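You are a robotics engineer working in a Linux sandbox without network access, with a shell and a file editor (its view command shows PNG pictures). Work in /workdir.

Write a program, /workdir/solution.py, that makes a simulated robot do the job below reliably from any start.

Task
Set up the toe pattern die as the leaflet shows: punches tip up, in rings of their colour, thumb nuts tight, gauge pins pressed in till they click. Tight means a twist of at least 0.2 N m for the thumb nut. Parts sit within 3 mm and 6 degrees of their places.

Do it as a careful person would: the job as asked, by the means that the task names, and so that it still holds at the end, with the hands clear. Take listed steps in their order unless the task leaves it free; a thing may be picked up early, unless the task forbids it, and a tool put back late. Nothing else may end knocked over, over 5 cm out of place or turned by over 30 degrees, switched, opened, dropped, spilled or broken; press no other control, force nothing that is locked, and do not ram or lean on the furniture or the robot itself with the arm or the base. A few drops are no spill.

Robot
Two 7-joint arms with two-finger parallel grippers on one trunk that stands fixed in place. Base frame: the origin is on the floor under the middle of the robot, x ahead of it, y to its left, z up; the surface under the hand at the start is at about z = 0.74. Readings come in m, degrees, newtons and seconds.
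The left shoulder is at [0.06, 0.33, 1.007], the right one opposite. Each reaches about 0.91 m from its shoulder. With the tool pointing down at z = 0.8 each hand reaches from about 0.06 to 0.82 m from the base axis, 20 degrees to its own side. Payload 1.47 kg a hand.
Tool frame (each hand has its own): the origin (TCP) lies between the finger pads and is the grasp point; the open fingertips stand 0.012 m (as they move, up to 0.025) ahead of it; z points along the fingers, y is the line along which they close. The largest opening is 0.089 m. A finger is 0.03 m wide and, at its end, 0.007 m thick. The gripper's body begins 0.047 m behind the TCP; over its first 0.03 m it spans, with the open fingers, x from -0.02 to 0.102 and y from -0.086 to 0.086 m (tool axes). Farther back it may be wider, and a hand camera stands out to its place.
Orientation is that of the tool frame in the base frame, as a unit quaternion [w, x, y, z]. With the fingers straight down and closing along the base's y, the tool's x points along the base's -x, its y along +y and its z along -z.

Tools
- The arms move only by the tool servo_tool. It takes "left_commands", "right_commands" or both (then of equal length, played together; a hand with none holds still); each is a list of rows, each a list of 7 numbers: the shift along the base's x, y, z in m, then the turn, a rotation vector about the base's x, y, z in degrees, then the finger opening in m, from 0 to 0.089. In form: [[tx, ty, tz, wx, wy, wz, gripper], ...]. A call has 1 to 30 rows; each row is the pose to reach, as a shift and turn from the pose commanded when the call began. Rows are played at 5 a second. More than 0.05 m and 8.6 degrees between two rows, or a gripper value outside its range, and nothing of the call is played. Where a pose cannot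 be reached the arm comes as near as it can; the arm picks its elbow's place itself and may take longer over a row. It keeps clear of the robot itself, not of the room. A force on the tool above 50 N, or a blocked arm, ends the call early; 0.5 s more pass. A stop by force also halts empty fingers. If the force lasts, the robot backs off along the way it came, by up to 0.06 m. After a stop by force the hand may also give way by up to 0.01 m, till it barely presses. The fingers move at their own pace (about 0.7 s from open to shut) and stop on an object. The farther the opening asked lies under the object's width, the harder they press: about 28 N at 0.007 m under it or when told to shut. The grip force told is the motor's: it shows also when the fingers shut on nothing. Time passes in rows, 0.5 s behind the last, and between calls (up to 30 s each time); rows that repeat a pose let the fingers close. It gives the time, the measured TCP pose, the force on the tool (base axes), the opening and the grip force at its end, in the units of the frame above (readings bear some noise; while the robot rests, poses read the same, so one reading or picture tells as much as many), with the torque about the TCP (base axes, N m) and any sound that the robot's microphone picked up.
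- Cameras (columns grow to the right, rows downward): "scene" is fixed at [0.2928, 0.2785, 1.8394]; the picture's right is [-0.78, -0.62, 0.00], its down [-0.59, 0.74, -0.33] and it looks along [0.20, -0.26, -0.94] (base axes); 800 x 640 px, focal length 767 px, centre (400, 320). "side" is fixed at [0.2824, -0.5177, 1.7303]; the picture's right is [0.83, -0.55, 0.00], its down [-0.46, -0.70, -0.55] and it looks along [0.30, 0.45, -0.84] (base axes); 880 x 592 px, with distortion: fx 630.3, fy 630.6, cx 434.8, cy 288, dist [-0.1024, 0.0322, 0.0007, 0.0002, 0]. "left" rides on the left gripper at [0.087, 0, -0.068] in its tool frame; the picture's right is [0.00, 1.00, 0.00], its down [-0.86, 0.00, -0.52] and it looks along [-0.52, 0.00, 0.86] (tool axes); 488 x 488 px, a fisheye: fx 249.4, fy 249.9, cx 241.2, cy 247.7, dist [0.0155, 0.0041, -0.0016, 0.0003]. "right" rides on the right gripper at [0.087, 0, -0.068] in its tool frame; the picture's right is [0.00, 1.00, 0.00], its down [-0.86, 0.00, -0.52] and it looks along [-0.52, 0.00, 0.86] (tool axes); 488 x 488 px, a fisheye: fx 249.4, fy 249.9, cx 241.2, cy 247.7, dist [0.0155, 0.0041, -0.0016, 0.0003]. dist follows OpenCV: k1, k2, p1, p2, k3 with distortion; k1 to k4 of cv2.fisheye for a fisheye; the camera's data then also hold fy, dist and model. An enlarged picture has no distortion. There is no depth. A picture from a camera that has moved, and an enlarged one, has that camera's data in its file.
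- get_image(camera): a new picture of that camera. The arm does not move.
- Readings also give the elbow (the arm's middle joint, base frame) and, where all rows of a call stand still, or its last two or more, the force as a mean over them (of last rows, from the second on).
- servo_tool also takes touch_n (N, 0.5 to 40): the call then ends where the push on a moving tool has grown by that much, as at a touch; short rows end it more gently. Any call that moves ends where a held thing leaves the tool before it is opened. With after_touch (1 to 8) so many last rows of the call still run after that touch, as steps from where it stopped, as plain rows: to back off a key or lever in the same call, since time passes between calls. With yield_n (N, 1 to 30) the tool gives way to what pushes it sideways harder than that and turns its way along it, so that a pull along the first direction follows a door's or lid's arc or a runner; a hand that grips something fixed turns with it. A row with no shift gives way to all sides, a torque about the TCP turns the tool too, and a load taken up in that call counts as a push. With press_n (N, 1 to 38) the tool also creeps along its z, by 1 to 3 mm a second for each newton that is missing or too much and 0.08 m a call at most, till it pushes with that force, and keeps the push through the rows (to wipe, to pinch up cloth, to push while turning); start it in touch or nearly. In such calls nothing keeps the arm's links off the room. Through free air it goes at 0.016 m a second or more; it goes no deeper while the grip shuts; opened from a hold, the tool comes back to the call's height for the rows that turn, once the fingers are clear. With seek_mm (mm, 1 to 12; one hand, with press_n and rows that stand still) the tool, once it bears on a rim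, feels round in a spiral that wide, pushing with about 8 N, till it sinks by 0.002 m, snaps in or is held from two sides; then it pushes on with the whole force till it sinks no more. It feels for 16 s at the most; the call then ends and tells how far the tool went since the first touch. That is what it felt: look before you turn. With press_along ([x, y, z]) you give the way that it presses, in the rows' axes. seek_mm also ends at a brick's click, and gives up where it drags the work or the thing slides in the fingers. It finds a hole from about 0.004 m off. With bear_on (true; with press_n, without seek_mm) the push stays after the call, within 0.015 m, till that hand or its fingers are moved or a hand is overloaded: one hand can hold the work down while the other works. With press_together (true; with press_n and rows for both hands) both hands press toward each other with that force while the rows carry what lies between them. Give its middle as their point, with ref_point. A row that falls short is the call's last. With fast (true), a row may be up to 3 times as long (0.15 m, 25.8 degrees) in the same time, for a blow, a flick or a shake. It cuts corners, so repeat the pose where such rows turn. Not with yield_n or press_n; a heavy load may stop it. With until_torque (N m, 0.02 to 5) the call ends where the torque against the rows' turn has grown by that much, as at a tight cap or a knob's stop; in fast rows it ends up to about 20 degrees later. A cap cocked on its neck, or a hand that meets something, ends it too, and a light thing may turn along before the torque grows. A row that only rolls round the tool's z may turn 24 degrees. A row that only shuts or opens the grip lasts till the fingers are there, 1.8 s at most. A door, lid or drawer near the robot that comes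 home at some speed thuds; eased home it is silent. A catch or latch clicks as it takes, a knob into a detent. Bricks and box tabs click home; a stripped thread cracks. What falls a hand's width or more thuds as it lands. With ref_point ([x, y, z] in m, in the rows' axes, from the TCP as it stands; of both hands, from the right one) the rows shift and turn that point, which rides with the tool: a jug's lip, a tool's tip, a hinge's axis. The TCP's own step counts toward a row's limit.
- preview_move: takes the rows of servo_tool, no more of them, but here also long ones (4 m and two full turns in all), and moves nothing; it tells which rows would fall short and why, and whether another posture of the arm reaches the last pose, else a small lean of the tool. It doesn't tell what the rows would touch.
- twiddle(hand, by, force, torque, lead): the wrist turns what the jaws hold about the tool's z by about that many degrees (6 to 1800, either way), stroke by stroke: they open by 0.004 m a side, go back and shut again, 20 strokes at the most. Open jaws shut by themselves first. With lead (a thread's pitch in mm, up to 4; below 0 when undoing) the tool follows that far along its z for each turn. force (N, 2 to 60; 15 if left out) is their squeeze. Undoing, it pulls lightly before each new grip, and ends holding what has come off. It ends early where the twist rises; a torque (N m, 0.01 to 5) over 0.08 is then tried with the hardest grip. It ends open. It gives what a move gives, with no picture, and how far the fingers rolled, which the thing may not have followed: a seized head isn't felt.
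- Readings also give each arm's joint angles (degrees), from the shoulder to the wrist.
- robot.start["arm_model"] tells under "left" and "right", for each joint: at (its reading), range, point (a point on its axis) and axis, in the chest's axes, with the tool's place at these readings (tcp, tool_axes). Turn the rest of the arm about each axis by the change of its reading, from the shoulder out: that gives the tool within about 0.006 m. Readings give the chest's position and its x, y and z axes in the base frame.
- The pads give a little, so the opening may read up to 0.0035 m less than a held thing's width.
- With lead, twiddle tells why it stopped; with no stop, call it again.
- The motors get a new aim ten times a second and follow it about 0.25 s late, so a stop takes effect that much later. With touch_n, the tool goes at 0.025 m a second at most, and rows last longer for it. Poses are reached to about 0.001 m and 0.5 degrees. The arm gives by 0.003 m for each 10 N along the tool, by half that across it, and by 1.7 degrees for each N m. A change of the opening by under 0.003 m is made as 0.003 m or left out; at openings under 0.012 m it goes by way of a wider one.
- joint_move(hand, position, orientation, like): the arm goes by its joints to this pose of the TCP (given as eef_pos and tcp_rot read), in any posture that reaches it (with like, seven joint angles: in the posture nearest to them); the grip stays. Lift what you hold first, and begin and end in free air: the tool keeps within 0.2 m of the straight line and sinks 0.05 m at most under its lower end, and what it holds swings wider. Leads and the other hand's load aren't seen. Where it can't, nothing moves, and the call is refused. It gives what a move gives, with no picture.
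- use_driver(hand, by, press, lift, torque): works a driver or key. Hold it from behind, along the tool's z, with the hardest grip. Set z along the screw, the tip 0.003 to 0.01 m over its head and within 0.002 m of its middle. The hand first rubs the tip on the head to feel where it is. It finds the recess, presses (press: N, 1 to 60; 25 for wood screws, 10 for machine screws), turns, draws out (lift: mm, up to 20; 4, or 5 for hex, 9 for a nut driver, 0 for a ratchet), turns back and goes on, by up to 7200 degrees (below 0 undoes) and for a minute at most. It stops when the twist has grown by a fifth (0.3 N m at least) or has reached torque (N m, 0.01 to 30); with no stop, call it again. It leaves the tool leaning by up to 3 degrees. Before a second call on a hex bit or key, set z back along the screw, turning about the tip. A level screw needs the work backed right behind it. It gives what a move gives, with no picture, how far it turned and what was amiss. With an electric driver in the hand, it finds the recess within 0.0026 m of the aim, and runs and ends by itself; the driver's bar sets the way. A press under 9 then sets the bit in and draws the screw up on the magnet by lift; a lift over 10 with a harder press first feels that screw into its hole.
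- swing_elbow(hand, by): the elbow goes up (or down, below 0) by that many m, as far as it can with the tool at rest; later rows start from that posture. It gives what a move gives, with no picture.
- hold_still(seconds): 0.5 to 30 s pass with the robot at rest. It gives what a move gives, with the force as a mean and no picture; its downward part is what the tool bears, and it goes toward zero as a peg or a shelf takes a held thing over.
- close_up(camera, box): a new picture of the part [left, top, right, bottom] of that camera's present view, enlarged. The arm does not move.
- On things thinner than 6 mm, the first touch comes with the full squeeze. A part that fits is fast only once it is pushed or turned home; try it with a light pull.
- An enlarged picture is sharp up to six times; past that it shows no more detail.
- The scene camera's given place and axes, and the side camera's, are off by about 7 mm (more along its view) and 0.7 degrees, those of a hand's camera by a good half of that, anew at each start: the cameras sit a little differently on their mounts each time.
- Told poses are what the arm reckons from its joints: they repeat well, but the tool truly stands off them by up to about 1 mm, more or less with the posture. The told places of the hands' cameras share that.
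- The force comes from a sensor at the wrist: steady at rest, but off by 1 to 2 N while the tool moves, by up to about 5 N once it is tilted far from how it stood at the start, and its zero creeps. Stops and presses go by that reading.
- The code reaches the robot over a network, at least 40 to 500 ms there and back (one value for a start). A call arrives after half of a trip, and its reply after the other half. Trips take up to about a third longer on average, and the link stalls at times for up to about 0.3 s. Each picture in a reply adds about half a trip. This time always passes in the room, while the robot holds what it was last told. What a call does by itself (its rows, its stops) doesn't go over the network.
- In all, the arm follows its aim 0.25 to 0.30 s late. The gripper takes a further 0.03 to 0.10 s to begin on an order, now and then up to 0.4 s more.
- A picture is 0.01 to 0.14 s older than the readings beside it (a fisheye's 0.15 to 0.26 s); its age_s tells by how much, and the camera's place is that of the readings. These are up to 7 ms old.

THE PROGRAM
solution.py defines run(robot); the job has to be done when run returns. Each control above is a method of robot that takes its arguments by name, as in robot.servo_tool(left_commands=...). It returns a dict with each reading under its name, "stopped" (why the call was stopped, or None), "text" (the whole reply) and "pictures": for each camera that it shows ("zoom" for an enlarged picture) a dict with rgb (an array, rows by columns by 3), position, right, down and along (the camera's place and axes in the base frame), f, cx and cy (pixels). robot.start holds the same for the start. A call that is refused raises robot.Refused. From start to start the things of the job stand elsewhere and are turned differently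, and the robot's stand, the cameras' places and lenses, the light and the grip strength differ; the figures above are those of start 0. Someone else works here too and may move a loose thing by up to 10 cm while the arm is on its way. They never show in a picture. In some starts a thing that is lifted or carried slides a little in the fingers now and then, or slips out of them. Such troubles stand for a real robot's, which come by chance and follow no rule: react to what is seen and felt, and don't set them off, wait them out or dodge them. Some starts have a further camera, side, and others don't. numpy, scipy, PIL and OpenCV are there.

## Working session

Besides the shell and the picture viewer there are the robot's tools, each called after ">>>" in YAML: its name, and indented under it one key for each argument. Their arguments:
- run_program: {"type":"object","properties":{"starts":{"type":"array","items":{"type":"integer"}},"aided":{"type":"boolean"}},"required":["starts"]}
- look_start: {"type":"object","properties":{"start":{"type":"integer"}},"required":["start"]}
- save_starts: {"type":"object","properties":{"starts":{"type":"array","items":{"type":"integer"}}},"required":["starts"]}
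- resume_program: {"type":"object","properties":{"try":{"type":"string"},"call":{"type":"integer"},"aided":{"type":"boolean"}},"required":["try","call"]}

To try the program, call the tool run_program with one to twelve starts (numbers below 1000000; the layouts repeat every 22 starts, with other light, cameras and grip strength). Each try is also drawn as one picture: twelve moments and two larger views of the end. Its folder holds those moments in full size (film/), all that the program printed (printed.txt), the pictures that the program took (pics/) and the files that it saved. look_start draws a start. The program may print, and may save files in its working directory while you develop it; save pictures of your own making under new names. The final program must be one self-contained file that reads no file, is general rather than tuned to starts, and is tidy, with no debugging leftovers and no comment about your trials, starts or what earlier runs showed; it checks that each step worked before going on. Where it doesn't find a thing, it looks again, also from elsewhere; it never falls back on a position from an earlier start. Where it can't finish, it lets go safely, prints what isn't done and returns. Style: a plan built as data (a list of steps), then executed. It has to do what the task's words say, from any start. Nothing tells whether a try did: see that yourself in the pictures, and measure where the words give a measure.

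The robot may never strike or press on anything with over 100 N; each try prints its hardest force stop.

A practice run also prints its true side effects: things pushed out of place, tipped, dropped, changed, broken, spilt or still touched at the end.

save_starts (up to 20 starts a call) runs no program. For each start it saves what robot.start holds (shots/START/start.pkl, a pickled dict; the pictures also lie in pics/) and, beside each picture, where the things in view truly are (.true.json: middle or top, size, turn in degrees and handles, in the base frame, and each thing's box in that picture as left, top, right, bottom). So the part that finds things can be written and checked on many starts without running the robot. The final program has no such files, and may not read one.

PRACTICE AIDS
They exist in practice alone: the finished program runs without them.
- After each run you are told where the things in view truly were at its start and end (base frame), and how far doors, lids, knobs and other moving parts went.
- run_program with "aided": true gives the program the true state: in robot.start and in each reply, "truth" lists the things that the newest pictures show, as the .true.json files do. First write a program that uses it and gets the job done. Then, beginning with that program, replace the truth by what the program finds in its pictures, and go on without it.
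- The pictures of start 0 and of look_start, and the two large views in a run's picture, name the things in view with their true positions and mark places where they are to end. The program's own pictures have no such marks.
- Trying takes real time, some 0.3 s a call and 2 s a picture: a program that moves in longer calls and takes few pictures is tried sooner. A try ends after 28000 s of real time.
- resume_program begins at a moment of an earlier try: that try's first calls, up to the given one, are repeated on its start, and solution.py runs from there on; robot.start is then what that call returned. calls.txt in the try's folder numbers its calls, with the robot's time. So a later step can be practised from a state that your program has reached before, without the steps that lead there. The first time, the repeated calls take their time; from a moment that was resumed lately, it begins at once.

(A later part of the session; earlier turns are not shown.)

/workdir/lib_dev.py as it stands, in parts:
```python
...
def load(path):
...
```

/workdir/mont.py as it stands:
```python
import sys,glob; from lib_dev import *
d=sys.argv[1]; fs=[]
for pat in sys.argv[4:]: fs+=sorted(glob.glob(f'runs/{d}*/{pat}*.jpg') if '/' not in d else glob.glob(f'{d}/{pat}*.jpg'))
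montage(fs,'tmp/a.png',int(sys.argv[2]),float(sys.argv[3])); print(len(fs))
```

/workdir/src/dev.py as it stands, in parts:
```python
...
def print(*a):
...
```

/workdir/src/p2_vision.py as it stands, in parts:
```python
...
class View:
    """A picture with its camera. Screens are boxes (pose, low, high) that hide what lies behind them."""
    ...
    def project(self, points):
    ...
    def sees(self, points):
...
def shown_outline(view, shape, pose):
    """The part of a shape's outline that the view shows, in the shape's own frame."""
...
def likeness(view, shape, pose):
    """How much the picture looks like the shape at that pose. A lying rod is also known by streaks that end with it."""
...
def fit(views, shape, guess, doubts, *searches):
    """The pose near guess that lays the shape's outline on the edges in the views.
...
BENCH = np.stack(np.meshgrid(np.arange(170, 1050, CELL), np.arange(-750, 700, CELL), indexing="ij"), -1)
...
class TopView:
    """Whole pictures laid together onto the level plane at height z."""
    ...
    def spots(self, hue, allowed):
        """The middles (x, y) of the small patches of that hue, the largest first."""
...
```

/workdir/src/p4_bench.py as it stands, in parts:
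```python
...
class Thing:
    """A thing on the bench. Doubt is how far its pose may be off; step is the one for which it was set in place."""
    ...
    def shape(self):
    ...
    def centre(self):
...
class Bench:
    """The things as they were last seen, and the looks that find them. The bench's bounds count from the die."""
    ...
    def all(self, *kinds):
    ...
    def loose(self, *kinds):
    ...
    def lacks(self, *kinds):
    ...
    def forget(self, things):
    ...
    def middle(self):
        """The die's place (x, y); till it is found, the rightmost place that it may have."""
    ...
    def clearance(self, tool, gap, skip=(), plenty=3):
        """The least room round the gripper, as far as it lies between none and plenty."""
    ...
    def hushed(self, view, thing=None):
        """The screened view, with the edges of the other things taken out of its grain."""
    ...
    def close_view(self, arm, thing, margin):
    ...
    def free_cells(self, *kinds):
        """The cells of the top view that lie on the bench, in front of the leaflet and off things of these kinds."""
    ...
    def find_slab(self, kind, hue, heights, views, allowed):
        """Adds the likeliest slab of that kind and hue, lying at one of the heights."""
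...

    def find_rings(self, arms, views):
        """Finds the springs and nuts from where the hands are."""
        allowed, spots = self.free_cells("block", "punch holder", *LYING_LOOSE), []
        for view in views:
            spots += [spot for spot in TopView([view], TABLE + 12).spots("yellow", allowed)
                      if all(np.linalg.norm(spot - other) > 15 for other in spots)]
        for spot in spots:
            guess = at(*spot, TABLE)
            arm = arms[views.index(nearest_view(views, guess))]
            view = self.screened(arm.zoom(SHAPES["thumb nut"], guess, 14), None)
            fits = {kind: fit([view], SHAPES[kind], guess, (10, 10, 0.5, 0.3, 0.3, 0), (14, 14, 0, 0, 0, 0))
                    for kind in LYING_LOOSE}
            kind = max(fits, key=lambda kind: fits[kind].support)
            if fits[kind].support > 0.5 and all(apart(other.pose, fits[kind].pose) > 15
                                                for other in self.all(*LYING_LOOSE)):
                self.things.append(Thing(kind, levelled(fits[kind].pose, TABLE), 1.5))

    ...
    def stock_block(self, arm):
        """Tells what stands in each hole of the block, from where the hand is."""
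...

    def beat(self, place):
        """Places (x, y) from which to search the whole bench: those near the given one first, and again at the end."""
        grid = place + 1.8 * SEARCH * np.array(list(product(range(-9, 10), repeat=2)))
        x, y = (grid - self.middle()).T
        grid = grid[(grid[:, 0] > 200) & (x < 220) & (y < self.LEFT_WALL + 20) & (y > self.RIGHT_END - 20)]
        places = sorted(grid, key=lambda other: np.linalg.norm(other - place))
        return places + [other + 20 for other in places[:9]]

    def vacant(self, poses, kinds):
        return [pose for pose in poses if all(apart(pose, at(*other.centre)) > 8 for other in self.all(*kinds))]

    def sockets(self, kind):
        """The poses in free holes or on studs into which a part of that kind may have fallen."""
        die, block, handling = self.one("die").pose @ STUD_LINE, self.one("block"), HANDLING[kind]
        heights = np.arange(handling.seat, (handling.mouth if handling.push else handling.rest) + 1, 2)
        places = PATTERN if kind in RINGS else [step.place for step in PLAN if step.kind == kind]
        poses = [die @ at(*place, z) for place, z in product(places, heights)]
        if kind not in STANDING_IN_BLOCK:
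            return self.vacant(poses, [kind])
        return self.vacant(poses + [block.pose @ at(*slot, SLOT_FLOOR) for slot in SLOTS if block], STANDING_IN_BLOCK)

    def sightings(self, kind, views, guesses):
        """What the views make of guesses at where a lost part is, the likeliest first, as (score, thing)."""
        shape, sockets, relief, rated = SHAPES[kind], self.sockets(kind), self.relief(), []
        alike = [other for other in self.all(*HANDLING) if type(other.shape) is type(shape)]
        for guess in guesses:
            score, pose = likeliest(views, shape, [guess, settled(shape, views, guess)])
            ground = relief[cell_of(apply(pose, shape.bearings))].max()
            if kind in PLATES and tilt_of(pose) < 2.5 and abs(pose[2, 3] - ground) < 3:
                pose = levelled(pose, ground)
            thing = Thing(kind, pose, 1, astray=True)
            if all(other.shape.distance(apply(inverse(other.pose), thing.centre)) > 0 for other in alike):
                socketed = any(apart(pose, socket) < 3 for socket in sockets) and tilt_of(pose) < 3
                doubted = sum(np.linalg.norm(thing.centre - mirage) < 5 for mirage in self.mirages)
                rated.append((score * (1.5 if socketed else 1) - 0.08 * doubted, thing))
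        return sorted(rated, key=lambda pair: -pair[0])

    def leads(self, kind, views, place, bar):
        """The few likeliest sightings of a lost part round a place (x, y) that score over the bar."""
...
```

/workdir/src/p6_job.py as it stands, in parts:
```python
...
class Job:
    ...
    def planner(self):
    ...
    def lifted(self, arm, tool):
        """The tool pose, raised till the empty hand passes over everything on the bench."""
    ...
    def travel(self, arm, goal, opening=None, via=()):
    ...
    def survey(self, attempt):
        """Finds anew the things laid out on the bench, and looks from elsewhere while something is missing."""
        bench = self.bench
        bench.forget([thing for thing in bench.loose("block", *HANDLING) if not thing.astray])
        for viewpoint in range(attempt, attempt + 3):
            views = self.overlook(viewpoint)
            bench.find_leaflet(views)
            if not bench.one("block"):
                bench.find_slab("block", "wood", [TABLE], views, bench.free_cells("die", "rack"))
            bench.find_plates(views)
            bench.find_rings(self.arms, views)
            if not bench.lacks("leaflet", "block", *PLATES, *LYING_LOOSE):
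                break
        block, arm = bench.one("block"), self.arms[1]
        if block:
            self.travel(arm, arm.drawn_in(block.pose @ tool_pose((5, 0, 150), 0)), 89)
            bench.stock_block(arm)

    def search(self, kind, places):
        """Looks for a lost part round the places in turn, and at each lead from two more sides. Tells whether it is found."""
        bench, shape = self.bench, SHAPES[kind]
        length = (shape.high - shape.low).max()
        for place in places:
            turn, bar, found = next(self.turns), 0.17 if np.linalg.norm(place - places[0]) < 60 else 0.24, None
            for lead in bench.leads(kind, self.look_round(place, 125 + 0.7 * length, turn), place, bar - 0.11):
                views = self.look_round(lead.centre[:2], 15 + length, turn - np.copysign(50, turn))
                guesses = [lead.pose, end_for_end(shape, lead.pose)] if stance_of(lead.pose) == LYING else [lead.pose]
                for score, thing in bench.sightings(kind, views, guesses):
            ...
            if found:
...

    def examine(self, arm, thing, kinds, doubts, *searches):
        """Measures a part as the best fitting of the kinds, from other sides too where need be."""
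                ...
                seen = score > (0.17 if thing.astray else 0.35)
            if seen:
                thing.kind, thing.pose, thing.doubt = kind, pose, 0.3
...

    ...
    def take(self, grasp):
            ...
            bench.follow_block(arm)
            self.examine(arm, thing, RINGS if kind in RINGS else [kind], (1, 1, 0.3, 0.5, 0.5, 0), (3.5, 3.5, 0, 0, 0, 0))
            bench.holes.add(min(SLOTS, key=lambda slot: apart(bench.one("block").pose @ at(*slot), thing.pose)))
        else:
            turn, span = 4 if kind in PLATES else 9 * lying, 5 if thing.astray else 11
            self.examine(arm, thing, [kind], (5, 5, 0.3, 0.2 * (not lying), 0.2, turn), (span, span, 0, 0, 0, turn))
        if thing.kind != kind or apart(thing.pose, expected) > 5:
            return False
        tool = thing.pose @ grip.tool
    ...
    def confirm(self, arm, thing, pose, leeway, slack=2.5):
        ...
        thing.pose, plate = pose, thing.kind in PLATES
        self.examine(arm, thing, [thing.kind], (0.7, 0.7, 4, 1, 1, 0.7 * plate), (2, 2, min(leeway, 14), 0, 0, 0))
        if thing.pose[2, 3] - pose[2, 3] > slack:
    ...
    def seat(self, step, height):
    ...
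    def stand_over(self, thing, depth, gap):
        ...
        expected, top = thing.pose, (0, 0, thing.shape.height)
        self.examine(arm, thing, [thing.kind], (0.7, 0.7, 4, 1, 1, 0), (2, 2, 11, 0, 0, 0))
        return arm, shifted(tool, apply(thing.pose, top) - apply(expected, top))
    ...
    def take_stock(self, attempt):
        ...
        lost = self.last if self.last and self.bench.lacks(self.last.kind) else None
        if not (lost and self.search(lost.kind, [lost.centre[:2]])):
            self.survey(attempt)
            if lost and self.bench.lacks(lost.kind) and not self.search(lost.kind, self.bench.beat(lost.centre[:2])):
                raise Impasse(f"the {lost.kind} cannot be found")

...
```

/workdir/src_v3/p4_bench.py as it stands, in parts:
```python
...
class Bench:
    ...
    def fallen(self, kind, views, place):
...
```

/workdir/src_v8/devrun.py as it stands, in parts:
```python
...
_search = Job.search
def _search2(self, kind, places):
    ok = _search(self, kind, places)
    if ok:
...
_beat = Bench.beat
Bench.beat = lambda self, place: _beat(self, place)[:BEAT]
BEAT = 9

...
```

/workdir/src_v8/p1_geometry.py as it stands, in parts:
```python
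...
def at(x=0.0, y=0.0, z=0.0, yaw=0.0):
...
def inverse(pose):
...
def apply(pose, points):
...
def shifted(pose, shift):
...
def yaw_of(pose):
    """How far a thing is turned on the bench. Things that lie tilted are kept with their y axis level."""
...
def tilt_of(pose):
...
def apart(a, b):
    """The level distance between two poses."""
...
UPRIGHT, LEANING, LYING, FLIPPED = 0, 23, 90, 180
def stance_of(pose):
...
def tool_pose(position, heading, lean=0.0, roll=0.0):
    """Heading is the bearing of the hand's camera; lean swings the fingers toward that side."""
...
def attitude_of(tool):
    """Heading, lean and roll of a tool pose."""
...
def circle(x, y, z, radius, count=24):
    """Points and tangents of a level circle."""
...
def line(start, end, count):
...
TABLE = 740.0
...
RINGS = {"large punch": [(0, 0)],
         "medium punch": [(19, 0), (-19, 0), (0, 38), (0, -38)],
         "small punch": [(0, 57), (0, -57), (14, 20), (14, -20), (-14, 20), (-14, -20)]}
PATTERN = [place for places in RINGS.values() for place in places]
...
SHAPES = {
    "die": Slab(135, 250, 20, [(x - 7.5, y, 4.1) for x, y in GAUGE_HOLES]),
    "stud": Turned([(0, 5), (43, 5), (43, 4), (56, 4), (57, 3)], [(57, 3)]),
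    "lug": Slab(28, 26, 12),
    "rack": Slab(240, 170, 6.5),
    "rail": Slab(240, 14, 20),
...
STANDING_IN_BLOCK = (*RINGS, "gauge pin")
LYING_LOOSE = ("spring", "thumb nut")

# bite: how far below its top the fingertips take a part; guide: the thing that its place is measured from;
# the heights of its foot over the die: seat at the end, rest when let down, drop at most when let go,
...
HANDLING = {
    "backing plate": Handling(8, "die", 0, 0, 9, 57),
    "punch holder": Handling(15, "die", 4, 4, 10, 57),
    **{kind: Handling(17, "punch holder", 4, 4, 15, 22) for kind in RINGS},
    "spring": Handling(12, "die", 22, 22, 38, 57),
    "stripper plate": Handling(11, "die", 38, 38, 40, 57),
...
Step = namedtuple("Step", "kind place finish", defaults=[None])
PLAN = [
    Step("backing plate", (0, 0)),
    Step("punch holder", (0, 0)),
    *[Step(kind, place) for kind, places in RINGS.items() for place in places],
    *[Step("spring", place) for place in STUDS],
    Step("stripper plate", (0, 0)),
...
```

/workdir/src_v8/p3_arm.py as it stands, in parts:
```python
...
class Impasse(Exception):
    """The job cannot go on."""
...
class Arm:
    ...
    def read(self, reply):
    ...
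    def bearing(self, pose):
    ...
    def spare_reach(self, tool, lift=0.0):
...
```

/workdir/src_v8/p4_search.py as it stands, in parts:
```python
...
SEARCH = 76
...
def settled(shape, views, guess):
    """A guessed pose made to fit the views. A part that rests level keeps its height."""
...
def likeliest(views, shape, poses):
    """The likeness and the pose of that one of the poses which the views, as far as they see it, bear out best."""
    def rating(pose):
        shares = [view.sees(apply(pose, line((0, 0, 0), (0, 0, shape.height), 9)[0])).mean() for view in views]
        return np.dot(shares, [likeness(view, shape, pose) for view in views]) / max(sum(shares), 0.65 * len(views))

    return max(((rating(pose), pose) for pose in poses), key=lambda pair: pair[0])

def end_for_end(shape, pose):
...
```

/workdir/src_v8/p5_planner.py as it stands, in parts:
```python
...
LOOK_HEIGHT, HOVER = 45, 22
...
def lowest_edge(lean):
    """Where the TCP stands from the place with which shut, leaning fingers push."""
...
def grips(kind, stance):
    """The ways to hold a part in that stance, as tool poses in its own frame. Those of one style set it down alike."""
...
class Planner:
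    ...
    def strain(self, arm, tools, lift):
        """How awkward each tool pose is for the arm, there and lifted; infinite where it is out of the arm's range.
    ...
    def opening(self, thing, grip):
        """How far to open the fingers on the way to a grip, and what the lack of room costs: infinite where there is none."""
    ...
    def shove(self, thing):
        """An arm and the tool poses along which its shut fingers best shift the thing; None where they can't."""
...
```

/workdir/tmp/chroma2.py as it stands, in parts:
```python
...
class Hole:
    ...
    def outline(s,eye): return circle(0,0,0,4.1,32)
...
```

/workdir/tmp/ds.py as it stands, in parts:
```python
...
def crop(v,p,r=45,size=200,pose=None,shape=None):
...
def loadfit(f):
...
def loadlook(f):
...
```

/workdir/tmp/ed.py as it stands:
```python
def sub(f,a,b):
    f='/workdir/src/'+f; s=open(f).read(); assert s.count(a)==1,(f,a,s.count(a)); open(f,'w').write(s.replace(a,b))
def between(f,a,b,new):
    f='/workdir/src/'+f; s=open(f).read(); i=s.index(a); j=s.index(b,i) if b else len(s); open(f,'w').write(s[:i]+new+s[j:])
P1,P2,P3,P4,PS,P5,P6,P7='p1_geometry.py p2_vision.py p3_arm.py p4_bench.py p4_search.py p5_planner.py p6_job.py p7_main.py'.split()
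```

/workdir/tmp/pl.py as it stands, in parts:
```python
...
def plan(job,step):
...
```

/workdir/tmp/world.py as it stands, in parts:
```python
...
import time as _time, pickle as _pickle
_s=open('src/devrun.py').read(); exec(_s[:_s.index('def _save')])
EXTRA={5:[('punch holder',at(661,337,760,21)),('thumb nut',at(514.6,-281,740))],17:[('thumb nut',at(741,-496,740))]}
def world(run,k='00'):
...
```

```bash
cd /workdir && cat > tmp/flip.py <<'E'
exec(open('tmp/ds.py').read())
X=[]
for f in sorted(glob.glob('runs/03*/f*_thumb_nut.pkl')):
    v,d=loadfit(f)
    if d['guess'][2,3]>790 or stance_of(d['guess'])==90: continue
    sh=SHAPES['thumb nut']; a=fit([v],sh,d['guess'],d['doubts'],*d['searches']); b=fit([v],sh,end_for_end(sh,d['guess']),d['doubts'],*d['searches'])
    X.append((a.support-b.support,a.support,b.support,d['searches'][0][0],stance_of(d['guess']),f[5:],likeness(v,sh,a.pose),likeness(v,sh,b.pose)))
for span in (14,11,5):
    Y=sorted(x for x in X if x[3]==span and max(x[1:3])>0.45); print(span,len(Y))
    for x in Y[:7]: print('  ',np.round(x[1:3],2),x[4],x[5],np.round(x[6:],2))
E
python3 tmp/flip.py
```

```text
14 174
   [0.25 0.5 ] 0 038_start2054/f0415_204_thumb_nut.pkl [0.1  0.04]
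   [0.55 0.71] 0 038_start2048/f0483_204_thumb_nut.pkl [0.55 0.5 ]
   [0.54 0.68] 0 037_start2101/f0034_048_thumb_nut.pkl [0.65 0.55]
   [0.42 0.45] 0 030_start2027/f0035_050_thumb_nut.pkl [0.2  0.25]
   [0.62 0.61] 0 037_start2101/f0219_170_thumb_nut.pkl [0.72 0.6 ]
   [0.48 0.38] 0 034_start2043/f0076_106_thumb_nut.pkl [0.1  0.11]
   [0.49 0.39] 0 038_start2057/f0848_316_thumb_nut.pkl [ 0.01 -0.01]
11 35
   [0.44 0.76] 0 038_start2048/f0506_239_thumb_nut.pkl [0.51 0.75]
   [0.42 0.71] 0 038_start2048/f0503_238_thumb_nut.pkl [0.37 0.74]
   [0.59 0.37] 0 038_start2057/f0419_239_thumb_nut.pkl [0.73 0.33]
   [0.75 0.43] 0 038_start2048/f0411_191_thumb_nut.pkl [0.73 0.25]
   [0.84 0.52] 0 036_start2050/f0555_199_thumb_nut.pkl [0.78 0.28]
   [0.81 0.43] 0 037_start2050/f0387_185_thumb_nut.pkl [0.71 0.16]
   [0.82 0.45] 0 030_start2027/f0393_183_thumb_nut.pkl [0.73 0.12]
5 19
   [0.8  0.64] 180 036_start2050/f0606_206_thumb_nut.pkl [0.58 0.56]
   [0.64 0.46] 180 036_start2051/f0500_244_thumb_nut.pkl [0.47 0.55]
   [0.81 0.53] 0 036_start2051/f0533_247_thumb_nut.pkl [0.71 0.31]
   [0.84 0.51] 0 030_start2027/f0446_190_thumb_nut.pkl [0.72 0.24]
   [0.87 0.49] 0 037_start2101/f0474_267_thumb_nut.pkl [0.76 0.31]
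   [0.92 0.51] 0 036_start2050/f0637_209_thumb_nut.pkl [0.82 0.27]
   [0.79 0.36] 0 030_start2025/f0447_186_thumb_nut.pkl [0.75 0.28]
```

```bash
cd /workdir && cat > tmp/green.py <<'E'
exec(open('tmp/ds.py').read())
import os
for run in sorted(glob.glob('runs/038*'))+sorted(glob.glob('runs/036*')):
    fs=sorted(glob.glob(run+'/pics/*_left.png')+glob.glob(run+'/pics/*_right.png'),key=lambda f:int(os.path.basename(f).split('_')[0]))
    out=[]
    for f in fs[6:]:
        v=View(load(f)); al=(BENCH[...,0]<900)&(abs(BENCH[...,1])<600)
        out.append(os.path.basename(f)[:-4][:6]+str([tuple(int(x) for x in s) for s in TopView([v],TABLE+12).spots('green',al)]).replace(' ',''))
    print(run[5:],' '.join(out[:8]))
E
python3 tmp/green.py
```

```text
038_start2048 536_le[(596,-154)] 537_ri[(606,-82),(616,-262)] 626_le[(584,-146)] 627_ri[(600,-276),(592,-92)] 632_le[(610,-318),(600,-138)] 633_ri[(618,-280),(610,-98)] 638_le[] 639_ri[(592,-74),(600,-254)]
038_start2052 585_le[(690,-94),(758,-238)] 586_ri[(698,-6),(762,-240)]
038_start2054 453_le[] 454_ri[(586,-312),(536,-486)] 460_le[(560,-376)] 461_ri[(520,-502),(572,-324)] 465_le[(578,-364)] 466_ri[(542,-504),(592,-330)]
038_start2055 516_le[] 517_ri[(748,-258),(738,-364)]
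038_start2056 597_le[(744,52),(774,-136)] 598_ri[(748,124),(772,-144)]
038_start2057 383_le[] 384_ri[(774,-220),(742,-398)] 633_le[(804,50),(880,-118)] 634_ri[(812,138),(882,-116)] 910_le[(806,70),(880,-118)] 911_ri[(814,116),(882,-116)]
036_start2048 
036_start2049 407_le[(606,-160)] 408_ri[(606,-92),(624,-272)] 459_le[(606,-160)] 460_ri[(608,-92),(624,-272)] 494_le[(596,-154)] 495_ri[(596,-106),(612,-286)] 529_le[(626,-324),(610,-148)] 530_ri[(628,-288),(612,-110)]
036_start2050 735_le[(596,-290)] 736_ri[(578,-422),(598,-238)] 805_le[(608,-296)] 806_ri[(610,-226)]
036_start2051 319_le[(680,-286)] 320_ri[(678,-210),(678,-388)]
036_start2052 728_le[(678,-86)] 729_ri[(684,-18),(622,-264)]
036_start2053 697_le[(780,-70)] 698_ri[(776,-76),(658,-470)] 871_le[(748,-98),(812,-118)] 872_ri[(750,-14),(808,-120)]
```

```bash
cd /workdir && cat > tmp/e.py <<'E'
exec(open('/workdir/tmp/ed.py').read())
sub(P1,'''LYING_LOOSE = ("spring", "thumb nut")
''','''LYING_LOOSE = ("spring", "thumb nut")
COLOURS = {"spring": "yellow", "thumb nut": "yellow", "large punch": "yellow", "gauge pin": "green"}
''')
between(P4,'''    def find_rings(self, arms, views):''','''            guess = at(*spot, TABLE)''','''    def spots(self, hue, views):
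        """The places (x, y) of the small patches of that hue in the views, away from the things known to show it."""
        allowed, spots = self.free_cells("block", "punch holder", *LYING_LOOSE), []
        for view in views:
            spots += [spot for spot in TopView([view], TABLE + 12).spots(hue, allowed)
                      if all(np.linalg.norm(spot - other) > 15 for other in spots)]
        return spots

    def find_rings(self, arms, views):
        """Finds the springs and nuts from where the hands are."""
        for spot in self.spots("yellow", views):
''')
between(P4,'''    def beat(self, place):''','''    def vacant(''','''    def beat(self, lost, views):
        """Places (x, y) from which to search the whole bench for a lost part.

        Patches of its colour in the views come first, then the places near where it was, and these again at the end.
        """
        place = lost.centre[:2]
        grid = place + 1.8 * SEARCH * np.array(list(product(range(-9, 10), repeat=2)))
        x, y = (grid - self.middle()).T
        grid = grid[(grid[:, 0] > 200) & (x < 220) & (y < self.LEFT_WALL + 20) & (y > self.RIGHT_END - 20)]
        patches = self.spots(COLOURS[lost.kind], views) if lost.kind in COLOURS else []
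        patches, places = (sorted(group, key=lambda other: np.linalg.norm(other - place)) for group in (patches, grid))
        return patches + places + [other + 20 for other in places[:9]]

''')
sub(P4,'''"""The poses in free holes or on studs into which a part of that kind may have fallen."""''','''"""The poses in free holes, on studs or round punches into which a part of that kind may have fallen."""''')
sub(P4,'''        places = PATTERN if kind in RINGS else [step.place for step in PLAN if step.kind == kind]
''','''        places = {step.place for step in PLAN if step.kind == kind} | set(PATTERN if kind in (*RINGS, "spring") else ())
''')
sub(P4,'''        alike = [other for other in self.all(*HANDLING) if type(other.shape) is type(shape)]''','''        alike = [other for other in self.all(*HANDLING)
                 if type(other.shape) is type(shape) and (shape.slender or not other.shape.slender)]''')
sub(P6,'''        """Finds anew the things laid out on the bench, and looks from elsewhere while something is missing."""''','''        """Finds anew the things laid out on the bench, from elsewhere while some are missing. Gives the last views."""''')
sub(P6,'''            bench.stock_block(arm)
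''','''            bench.stock_block(arm)
        return views
''')
sub(P6,'''    def search(self, kind, places):''','''    def search(self, lost, places):''')
sub(P6,'''        bench, shape = self.bench, SHAPES[kind]
        length''','''        bench, kind, shape = self.bench, lost.kind, lost.shape
        length''')
sub(P6,'''0.17 if np.linalg.norm(place - places[0]) < 60 else 0.24''','''0.17 if np.linalg.norm(place - lost.centre[:2]) < 60 else 0.24''')
between(P6,'''        if not (lost and self.search(lost.kind''','''                raise Impasse(f"the {lost.kind} cannot''','''        if not (lost and self.search(lost, [lost.centre[:2]])):
            views = self.survey(attempt)
            if lost and self.bench.lacks(lost.kind) and not self.search(lost, self.bench.beat(lost, views)):
''')
between(P6,'''    def examine(self, arm, thing, kinds''','''            if seen:''','''    def examine(self, arm, thing, doubts, *searches, lookalikes=()):
        """Measures a part, from other sides too where need be. It may turn out to be one of the lookalikes."""
        here, centre, self.last = arm.aimed, at(*thing.centre), thing
        for turn in (0, 40, -40):
            if turn:
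                self.travel(arm, self.lifted(arm, centre @ at(yaw=turn) @ inverse(centre) @ here))
            view = self.bench.close_view(arm, thing, 6 + max(searches[0][:3]) + 8 * thing.astray)
            fits = [(guess, fit([view], guess.shape, guess.pose, doubts, *searches)) for guess in (thing, *lookalikes)]
            guess, found = max(fits, key=lambda pair: pair[1].support)
            kind, pose, seen = guess.kind, found.pose, found.support > 0.55
            if not seen:
                score, pose = likeliest([self.bench.hushed(view, thing)], guess.shape, [pose, guess.pose])
                seen = score > (0.17 if thing.astray else 0.35)
''')
sub(P6,'''            self.examine(arm, thing, RINGS if kind in RINGS else [kind], (1, 1, 0.3, 0.5, 0.5, 0), (3.5, 3.5, 0, 0, 0, 0))
''','''            sizes = [Thing(other, thing.pose) for other in RINGS if kind in RINGS and other != kind]
            self.examine(arm, thing, (1, 1, 0.3, 0.5, 0.5, 0), (3.5, 3.5, 0, 0, 0, 0), lookalikes=sizes)
''')
sub(P6,'''            self.examine(arm, thing, [kind], (5, 5, 0.3, 0.2 * (not lying), 0.2, turn), (span, span, 0, 0, 0, turn))
        if thing.kind != kind or apart(thing.pose, expected) > 5:
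''','''            flipped = [Thing(kind, end_for_end(thing.shape, expected))] if kind == "thumb nut" and not lying else []
            self.examine(arm, thing, (5, 5, 0.3, 0.2 * (not lying), 0.2, turn), (span, span, 0, 0, 0, turn), lookalikes=flipped)
        if thing.kind != kind or np.linalg.norm((thing.pose - expected)[:3, 3]) > 5 + 3 * thing.astray:
''')
sub(P6,'''self.examine(arm, thing, [thing.kind], (0.7, 0.7, 4, 1, 1, 0.7 * plate)''','''self.examine(arm, thing, (0.7, 0.7, 4, 1, 1, 0.7 * plate)''')
sub(P6,'''self.examine(arm, thing, [thing.kind], (0.7, 0.7, 4, 1, 1, 0), (2, 2, 11''','''self.examine(arm, thing, (0.7, 0.7, 4, 1, 1, 0), (2, 2, 11''')
s=open('src/devrun.py').read()
s=s.replace('''def _search2(self, kind, places):
    ok = _search(self, kind, places)''','''def _search2(self, lost, places):
    kind = lost.kind; ok = _search(self, lost, places)''').replace("Bench.beat = lambda self, place: _beat(self, place)[:BEAT]","Bench.beat = lambda self, lost, views: _beat(self, lost, views)[:BEAT]").replace('BEAT = 9','BEAT = 12')
open('src/devrun.py','w').write(s)
E
python3 tmp/e.py; sed -i 's/np.linalg.norm((thing.pose - expected)\[:3, 3\]) > 5 + 3 \* thing.astray:/apart(thing.pose, expected) > 5 or abs(tilt_of(thing.pose) - tilt_of(expected)) > 45:/' src/p6_job.py; grep -n "tilt_of(expected)" src/p6_job.py
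cat > tmp/t.py <<'E'
exec(open('tmp/ds.py').read())
for f in sorted(glob.glob('runs/038_start2054/look*.pkl'))[2:4]:
    d=loadlook(f); b=d['bench']; print(f,d['place'])
    L=b.leads(d['kind'],d['views'],d['place'],0.06)
    for t in L: print(t.centre.round(1),round(tilt_of(t.pose)),[round(s,2) for s,_ in b.sightings(d['kind'],d['views'],[t.pose])])
E
python3 tmp/t.py
```

```text
205:        if thing.kind != kind or apart(thing.pose, expected) > 5 or abs(tilt_of(thing.pose) - tilt_of(expected)) > 45:
runs/038_start2054/look0384.pkl [ 615.99812898 -141.50581762]
[ 615.  -121.5  790. ] 0 [np.float64(0.21)]
[ 617.8 -115.3  805.4] 23 [np.float64(0.21)]
[ 617.1 -118.5  812. ] 54 [np.float64(0.19)]
[ 614.9 -200.1  762.5] 90 [np.float64(0.16)]
runs/038_start2054/look0389.pkl [ 614.99812898 -121.50581762]
[ 612.2 -112.1  792.5] 90 [np.float64(0.14)]
[ 617.3 -120.6  795.4] 58 [np.float64(0.09)]
[ 622.3 -125.9  792.5] 90 [np.float64(0.08)]
[ 611.9 -112.2  804.1] 23 [np.float64(0.1)]
```

```bash
cd /workdir && cat > tmp/t.py <<'E'
exec(open('tmp/ds.py').read())
ims=[]
for f in sorted(glob.glob('runs/038_start2054/look*.pkl'))[2:3]:
    d=loadlook(f); b=d['bench']; sh=SHAPES['spring']
    P=[p for p in b.sockets('spring') if apart(p,at(617,-118))<5][0]; print(P[:3,3])
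    for v in d['views']:
        ims.append(crop(v,P[:3,3]+(0,0,10),35,400))
        print(likeness(v,sh,P), likeness(v,sh,shifted(P,(0,-1.5,0))), len(shown_outline(v,sh,P)[0]))
        g=np.linalg.norm(v.grain,axis=-1); v2=View(dict(v.picture,rgb=np.dstack([g*255]*3).clip(0,255).astype(np.uint8)),inverse(v.told)@v.pose); ims.append(crop(v2,P[:3,3]+(0,0,10),35,400))
    print(settled(sh,d['views'],P)[:3,3])
cv2.imwrite('tmp/a.png',np.hstack(ims))
E
python3 tmp/t.py
```

```text
[ 616.48342838 -117.22030318  782.        ]
0.4547237720142119 0.6449096138560175 104
0.38000504200482677 0.6056510065354804 93
[ 615.67470789 -119.2378238   782.1275018 ]
```

View /workdir/tmp/a.png

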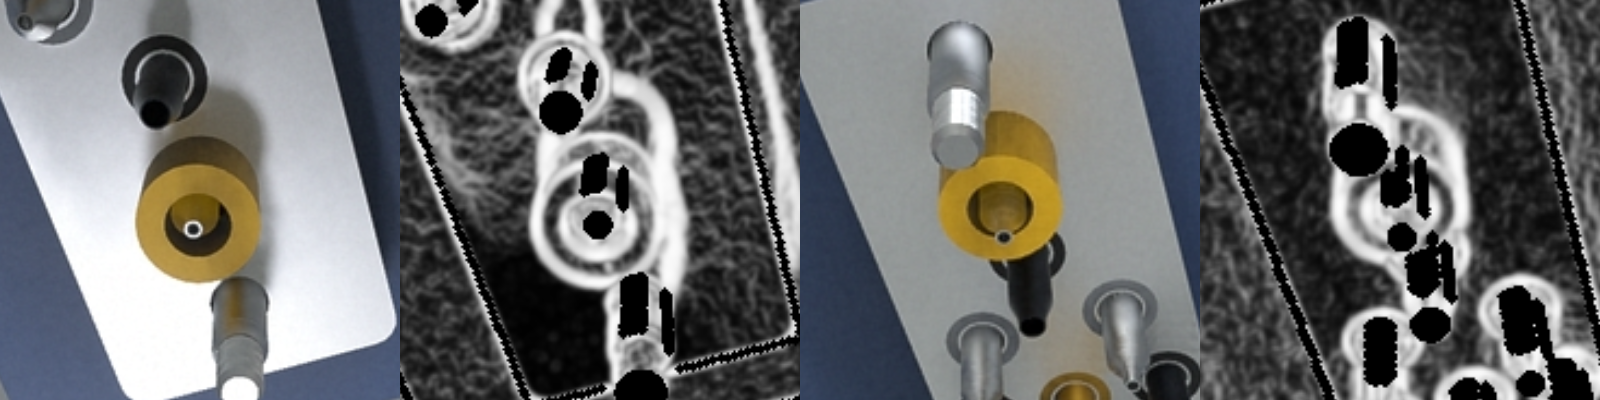

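```bash
cd /workdir && cat > tmp/e.py <<'E'
exec(open('/workdir/tmp/ed.py').read())
sub(PS,'''        shares = [view.sees(apply(pose, line((0, 0, 0), (0, 0, shape.height), 9)[0])).mean() for view in views]
''','''        shares = [view.sees(apply(pose, core)).mean() for view in views]
''')
sub(PS,'''    return max(((rating(pose), pose) for pose in poses)''','''    core, _ = line((0, 0, 0), (0, 0, shape.height), 9) if shape.slender else circle(0, 0, shape.height / 2, 8, 9)
    return max(((rating(pose), pose) for pose in poses)''')
E
python3 tmp/e.py
cat > tmp/t.py <<'E'
exec(open('tmp/ds.py').read())
exec(open('tmp/pl.py').read().split('def one')[0])
for f in sorted(glob.glob('runs/038_start2054/look*.pkl'))[2:3]:
    d=loadlook(f); b=d['bench']; print(f,d['place'])
    L=b.leads(d['kind'],d['views'],d['place'],0.06)
    for t in L: print(t.centre.round(1),round(tilt_of(t.pose)),[round(s,2) for s,_ in b.sightings(d['kind'],d['views'],[t.pose])])
E
python3 tmp/t.py; cat tmp/world.py | head -50; cat tmp/far.py
```

```text
runs/038_start2054/look0384.pkl [ 615.99812898 -141.50581762]
[ 615.7 -119.2  790.1] 0 [np.float64(1.15)]
[ 616.  -113.5  804.9] 28 [np.float64(0.24)]
[ 617.1 -118.5  812. ] 54 [np.float64(0.19)]
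[ 614.9 -200.1  762.5] 90 [np.float64(0.16)]
import sys,pickle,json,glob,time; sys.path.insert(0,'.')
exec(''.join(open(f).read() for f in sorted(glob.glob('src/p[1-9]*.py'))))
import time as _time, pickle as _pickle
_s=open('src/devrun.py').read(); exec(_s[:_s.index('def _save')])
EXTRA={5:[('punch holder',at(661,337,760,21)),('thumb nut',at(514.6,-281,740))],17:[('thumb nut',at(741,-496,740))]}
def world(run,k='00'):
    n,st=pickle.load(open(glob.glob(f'runs/{run}/state{k}.pkl')[0],'rb')); job=_build(st,{},None)
    if run.startswith('017'): job.bench.things+=[Thing(a,b,1.5) for a,b in EXTRA.get(int(run.split('start')[1]),[])]
    b=job.bench; b.tried=[]; b.mirages=[]
    for t in b.things: t.astray=getattr(t,'astray',False); t.fast=getattr(t,"fast",False); t.misses=0
    return job
def goal_of(job,step):
    h=HANDLING[step.kind]
    return Goal(turned_round(step.kind, job.seat(step, h.rest)), h.drop - h.rest, h.mouth - h.rest, job.bench.one(h.guide), step)
def plan(job,step):
    b=job.bench; out=[]; goal=goal_of(job,step)
    for _ in range(7):
        things=b.loose(step.kind)
        try: g,pl=job.planner().move([t for t in things if t.astray] or things,goal)
        except Setback:
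            return out+['NONE'],None
        st=job.planner().setting(g.arm,g.thing,inverse(g.grip.tool),g.grip.gap,pl); th=g.thing
        a=attitude_of(th.pose@g.grip.tool)[1]; c=attitude_of(st.pose@g.grip.tool)[1]
        out.append(f"{th.kind[:2]}{g.arm.side[0].upper()}{a:.0f}>{c:.0f}/{st.drop:.0f}"+('E' if g.grip.gap!=th.shape.width else '')+('n' if g.opening<open_gap(g.grip.gap) else '')+(f"({g.cost:.0f})" if g.cost>20 else '')+('' if pl is goal else '[bed]' if stance_of(pl.poses[0]) else '[hole]' if pl.guide else '[stand]'))
        if b.in_block(th): b.holes.add(min(SLOTS, key=lambda slot: apart(b.one("block").pose @ at(*slot), th.pose)))
        th.pose,th.step,th.astray,th.doubt=pl.poses[0],pl.step,not pl.guide,0
        if pl is goal: return out,th
    return out+['LOOP'],None
if __name__=='__main__':
    for run in sys.argv[1:]:
        t=time.time(); job=world(run); print(run,' '.join(' '.join(plan(job,s)[0]) for s in PLAN),f'{time.time()-t:.0f}s',flush=True)
exec(open('tmp/pl.py').read().split('def one')[0])
RUNS=[r.split('/')[1] for r in sorted(glob.glob('runs/0[23]*/state18.pkl'))][-14:]
def one(seed):
    rng=np.random.default_rng(seed); run=RUNS[seed%len(RUNS)]; k=int(sys.argv[1]); step=PLAN[k]
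    job=world(run,f'{k:02d}'); b=job.bench; sh=SHAPES[step.kind]; b.forget(b.loose(step.kind)[:1]); die=b.one('die').pose[:3,3]
    while True:
        tilt=85 if step.kind=='gauge pin' else 90 if step.kind!='thumb nut' else rng.choice([56,90,180])
        p=at(die[0]+rng.uniform(-250,160),die[1]+rng.uniform(-520,480),0,rng.uniform(0,360))@tipped(tilt)@at(z=-sh.height/2)
        pts=apply(p,surface_points(step.kind)); p=raised(p,740-pts[:,2].min()); pts=apply(p,surface_points(step.kind))
        if b.room(pts,np.zeros(len(pts)),[],1)>0.01: break
    b.things.append(Thing(step.kind,p,1,True)); c=b.things[-1].centre; t0=time.time()
    r=plan(job,step); far=min(np.linalg.norm(c[:2]-a.shoulder[:2]) for a in job.arms)
    return far,np.round(c[:2]-die[:2]),round(die[0]),tilt,r,time.time()-t0,b.room(pts,np.zeros(len(pts)),b.loose(step.kind),30)
if __name__=='__main__':
    with Pool(2) as p: X=p.map(one,range(int(sys.argv[2])),chunksize=4)
    X.sort(key=lambda x:x[0])
    print('bad',sum(x[4][-1] in('NONE','LOOP') for x in X),'of',len(X),'far',sum(x[0]>715 for x in X),'time max',max(x[5] for x in X))
    for x in X:
        if x[4][-1] in('NONE','LOOP'): print(round(x[0]),x[1],x[2],x[3],' '.join(x[4]),'room',round(x[6]))
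```

```bash
cd /workdir && cat > tmp/t.py <<'E'
exec(open('tmp/pl.py').read().split('def one')[0])
def one(run):
    out=[]
    for place in PATTERN:
        job=world(run,'13'); b=job.bench; b.forget(b.loose('spring')[:1]); t0=time.time()
        b.things.append(Thing('spring',job.seat(Step('spring',place),22),1,True))
        out.append(' '.join(plan(job,PLAN[13])))
    return run+' | '+' | '.join(out)
if __name__=='__main__':
    with Pool(2) as p:
        for r in p.map(one,['038_start2054','038_start2057','038_start2056','038_start2052']): print(r)
E
export OMP_NUM_THREADS=1; time python3 tmp/t.py
```

```text
038_start2054 | meR19n[hole] meR-19n[hole] spR-0 | laR47[hole] spR-0 | laR35[hole] spR-0 | spR-0 | spR-0 | spR-0 | spR-0 | meR35[hole] spR7 | meR35[hole] spR7 | meR39[hole] spL-7 | meR39[hole] spR-7
038_start2057 | meR23n[hole] meR43n[hole] spR43[stand] spL-0 | laR47[hole] spL11 | laR35[hole] spL2 | spL2 | spL19 | spL-0 | spL15 | meR39[hole] spR23 | meR39[hole] spL15 | meR39[hole] spL-0n | meR51[hole] spL7n
038_start2056 | meR19n[hole] meR43n[hole] spL-0 | laR43[hole] spL-0 | laR35[hole] spL-0 | spL-0 | spL-0 | spL-0 | spL-0 | meR35[hole] spL-7 | meR39[hole] spL7 | meR39[hole] spL-7 | meR51[hole] spL-7
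038_start2052 | meR19n[hole] meR-19n[hole] spR-0 | laL47[hole] spR-0 | laR35[hole] spR-0 | spR-0 | spR-0 | spL-0 | spR-0 | meR39[hole] spR7 | meL39[hole] spR7 | meR39[hole] spR7 | meL39[hole] spR-7
real	2m32.027s
user	4m21.176s
sys	0m0.091s
```

```bash
cd /workdir && cat > tmp/t.py <<'E'
exec(open('tmp/pl.py').read().split('def one')[0])
job=world('038_start2057','f694'); b=job.bench; t=b.loose('gauge pin')[-1]; P=job.planner()
print(t.pose[:3,3].round(),t.centre.round(),yaw_of(t.pose),b.one('leaflet').pose[:3,3].round(),yaw_of(b.one('leaflet').pose))
arm=job.arms[1]
G=grips('gauge pin',LYING); T=t.pose@np.array([g.tool for g in G]); s=P.strain(arm,T,LOOK_HEIGHT); print(len(G),np.isfinite(s).sum(),arm.spare_reach(T).max())
for k in np.argsort(-arm.spare_reach(T))[:6]: print(np.round(attitude_of(T[k])),round(arm.spare_reach(T[k]),1),round(s[k],1),G[k].gap,P.opening(t,G[k]), b.clearance(T[k],G[k].gap,[t]))
for lean in (0,15,30,40,50,60): print(lean,round(arm.spare_reach(tool_pose(t.centre,arm.bearing(t.pose),lean)@lowest_edge(lean))))
sh=P.shove(t); print(sh and (sh[0].side,[x[:3,3].round() for x in sh[1]],attitude_of(sh[1][0])))
E
python3 tmp/t.py; python3 tmp/mont.py 038_start2057 400 s694
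```

```text
[876. -67. 742.] [881. -97. 745.] -80.30597464633588 [872.  30. 740.] 4.7705247252896745
381 0 -0.7758290600736473
[24. 39. -6.] -0.8 inf 63.0 (None, inf) -0.18052370600355516
[14. 40. -7.] -1.8 inf 63.0 (None, inf) -0.2341122520550698
[33. 38. -6.] -3.6 inf 63.0 (None, inf) -0.026591401157588734
[ 4. 41. -7.] -6.6 inf 63.0 (None, inf) -0.1857287784574737
[-6. 42. -6.] -15.7 inf 63.0 (None, inf) -0.03684339257290503
[22. 29. -6.] -27.1 inf 63.0 (None, inf) -0.1624179770194587
0 -137
15 -80
30 -23
40 4
50 21
60 27
None
```

View /workdir/tmp/a.png

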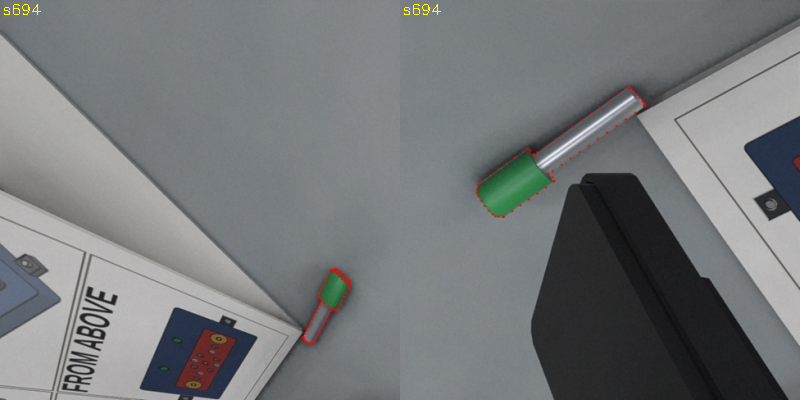

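```bash
cd /workdir && cat > tmp/t.py <<'E'
exec(open('tmp/ds.py').read())
from multiprocessing import Pool
def one(s):
    v=View(load(f'shots/{s}/pics/000_scene.png')); b=Bench(); b.find_slab('die','blue',[TABLE],[v],True)
    if not b.one('die'): return s,None,None
    die=b.one('die').pose
    F=[fit([v],SHAPES['leaflet'],die@at(145,y),(30,30,1,.5,1,6),(55,50,0,0,0,12)) for y in (-160,-80,0,80,160)]
    f=max(F,key=lambda f:f.support*f.shown); im=np.ascontiguousarray(v.picture['rgb'][...,::-1])
    for u in v.project(apply(f.pose,SHAPES['leaflet'].outline(0)[0])): cv2.circle(im,tuple(int(x) for x in u),2,(0,0,255),-1)
    return s,f"{s}: die {die[:2,3].round()} leaf {(f.pose[:2,3]-die[:2,3]).round()} yaw {yaw_of(f.pose):.0f} sup {f.support:.2f}/{f.shown}",cv2.resize(im,(375,300),interpolation=cv2.INTER_AREA)
if __name__=='__main__':
    with Pool(2) as p: X=p.map(one,range(22))
    for x in X: print(x[1])
    I=[x[2] for x in X if x[2] is not None][:12]
    cv2.imwrite('tmp/a.png',np.vstack([np.hstack(I[i:i+4]) for i in (0,4,8)]))
E
python3 tmp/t.py; for r in runs/03[2-8]*; do echo -n "$(( ${r##*start} % 22 )):$(grep -m1 '^      leaflet' $r/log.txt | tr -d ' ' | sed 's/leaflet//;s/,740.0//')/$(grep -m1 '^      die' $r/log.txt | awk '{print $3}') "; done
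```

```text
0: die [617.  -4.] leaf [138. -31.] yaw -1 sup 1.00/186
1: die [677. -53.] leaf [146. -40.] yaw 0 sup 1.00/167
2: die [634.  98.] leaf [142.   4.] yaw 1 sup 0.83/144
3: die [671.  40.] leaf [162.  -2.] yaw -1 sup 0.77/168
4: die [ 659. -122.] leaf [  23. -123.] yaw -96 sup 0.24/177
5: die [669. -10.] leaf [160.  13.] yaw -0 sup 0.82/169
6: die [ 646. -111.] leaf [140.   7.] yaw 6 sup 0.68/200
7: die [ 672. -103.] leaf [161.  -2.] yaw -0 sup 1.00/197
8: die [638. -69.] leaf [123. -18.] yaw 3 sup 0.78/176
9: die [618.   6.] leaf [159.  21.] yaw 1 sup 1.00/131
10: die [679.  36.] leaf [153.  28.] yaw -3 sup 0.83/136
11: die [719.  40.] leaf [141. 101.] yaw 6 sup 0.63/147
None
13: die [629.  87.] leaf [160.  -2.] yaw -1 sup 1.00/117
14: die [613.  34.] leaf [ 98. 114.] yaw -2 sup 0.60/200
15: die [673. -15.] leaf [163.  17.] yaw -1 sup 0.84/178
16: die [696. -88.] leaf [162. -11.] yaw -0 sup 0.98/200
17: die [735. -13.] leaf [142. -12.] yaw 3 sup 0.79/200
18: die [682.  26.] leaf [153.  44.] yaw 4 sup 0.80/125
19: die [678. -74.] leaf [137.   7.] yaw -7 sup 0.57/187
20: die [647. -24.] leaf [120.  72.] yaw -1 sup 0.94/200
21: die [630. -22.] leaf [158.  -6.] yaw 1 sup 0.98/197
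4:[782.9,-118.7]yaw-1.6/-60.1, 5:[836.8,2.1]yaw-0.9/-10.2, 6:[760.6,-99.9]yaw5.5/-110.4, 7:[841.7,-109.5]yaw0.3/-109.8, 8:[746.8,-79.8]yaw2.4/-59.9, 9:[781.9,13.9]yaw1.3/-10.0, 10:[830.1,73.9]yaw-2.8/40.4, 11:[868.2,106.5]yaw5.6/39.6, 12:[821.8,-134.4]yaw-4.4/-60.6, 13:[787.8,90.2]yaw-0.3/90.1, 14:[719.2,47.4]yaw-0.9/39.2, 15:[839.7,8.6]yaw-0.9/-10.6, 16:[836.6,-111.7]yaw-0.3/-109.8, 17:[866.4,-21.1]yaw3.3/-9.5, 18:[827.0,82.3]yaw2.9/40.0, 19:[822.2,-60.8]yaw-0.7/-59.6, 20:[747.5,60.1]yaw-1.3/-10.0, 21:[782.9,-17.3]yaw0.2/-10.2, 0:[766.7,-39.8]yaw-0.9/-10.7, 1:[822.6,-100.7]yaw0.0/-60.8, 19:[826.6,-59.9]yaw-0.2/-59.5, 2:[767.5,92.6]yaw0.7/89.7, 3:[839.4,40.0]yaw0.2/40.1, 4:[790.7,-119.1]yaw-0.6/-59.7, 5:[835.3,1.5]yaw-0.7/-10.7, 6:[760.6,-98.1]yaw5.6/-110.5, 7:[838.1,-109.8]yaw-0.2/-110.2, 4:[788.6,-119.1]yaw-1.0/-60.0, 5:[835.6,1.7]yaw-0.5/-10.4, 11:[869.4,104.2]yaw5.6/39.4, 14:[718.4,47.6]yaw-1.0/39.8, 2:[765.1,91.1]yaw0.3/89.6, 6:[760.7,-98.7]yaw5.3/-110.1, 8:[743.7,-76.2]yaw3.7/-60.2, 9:[785.3,16.2]yaw1.6/-9.7, 10:[826.3,70.7]yaw-3.4/39.8, 11:[866.1,106.2]yaw5.8/40.0, 
```

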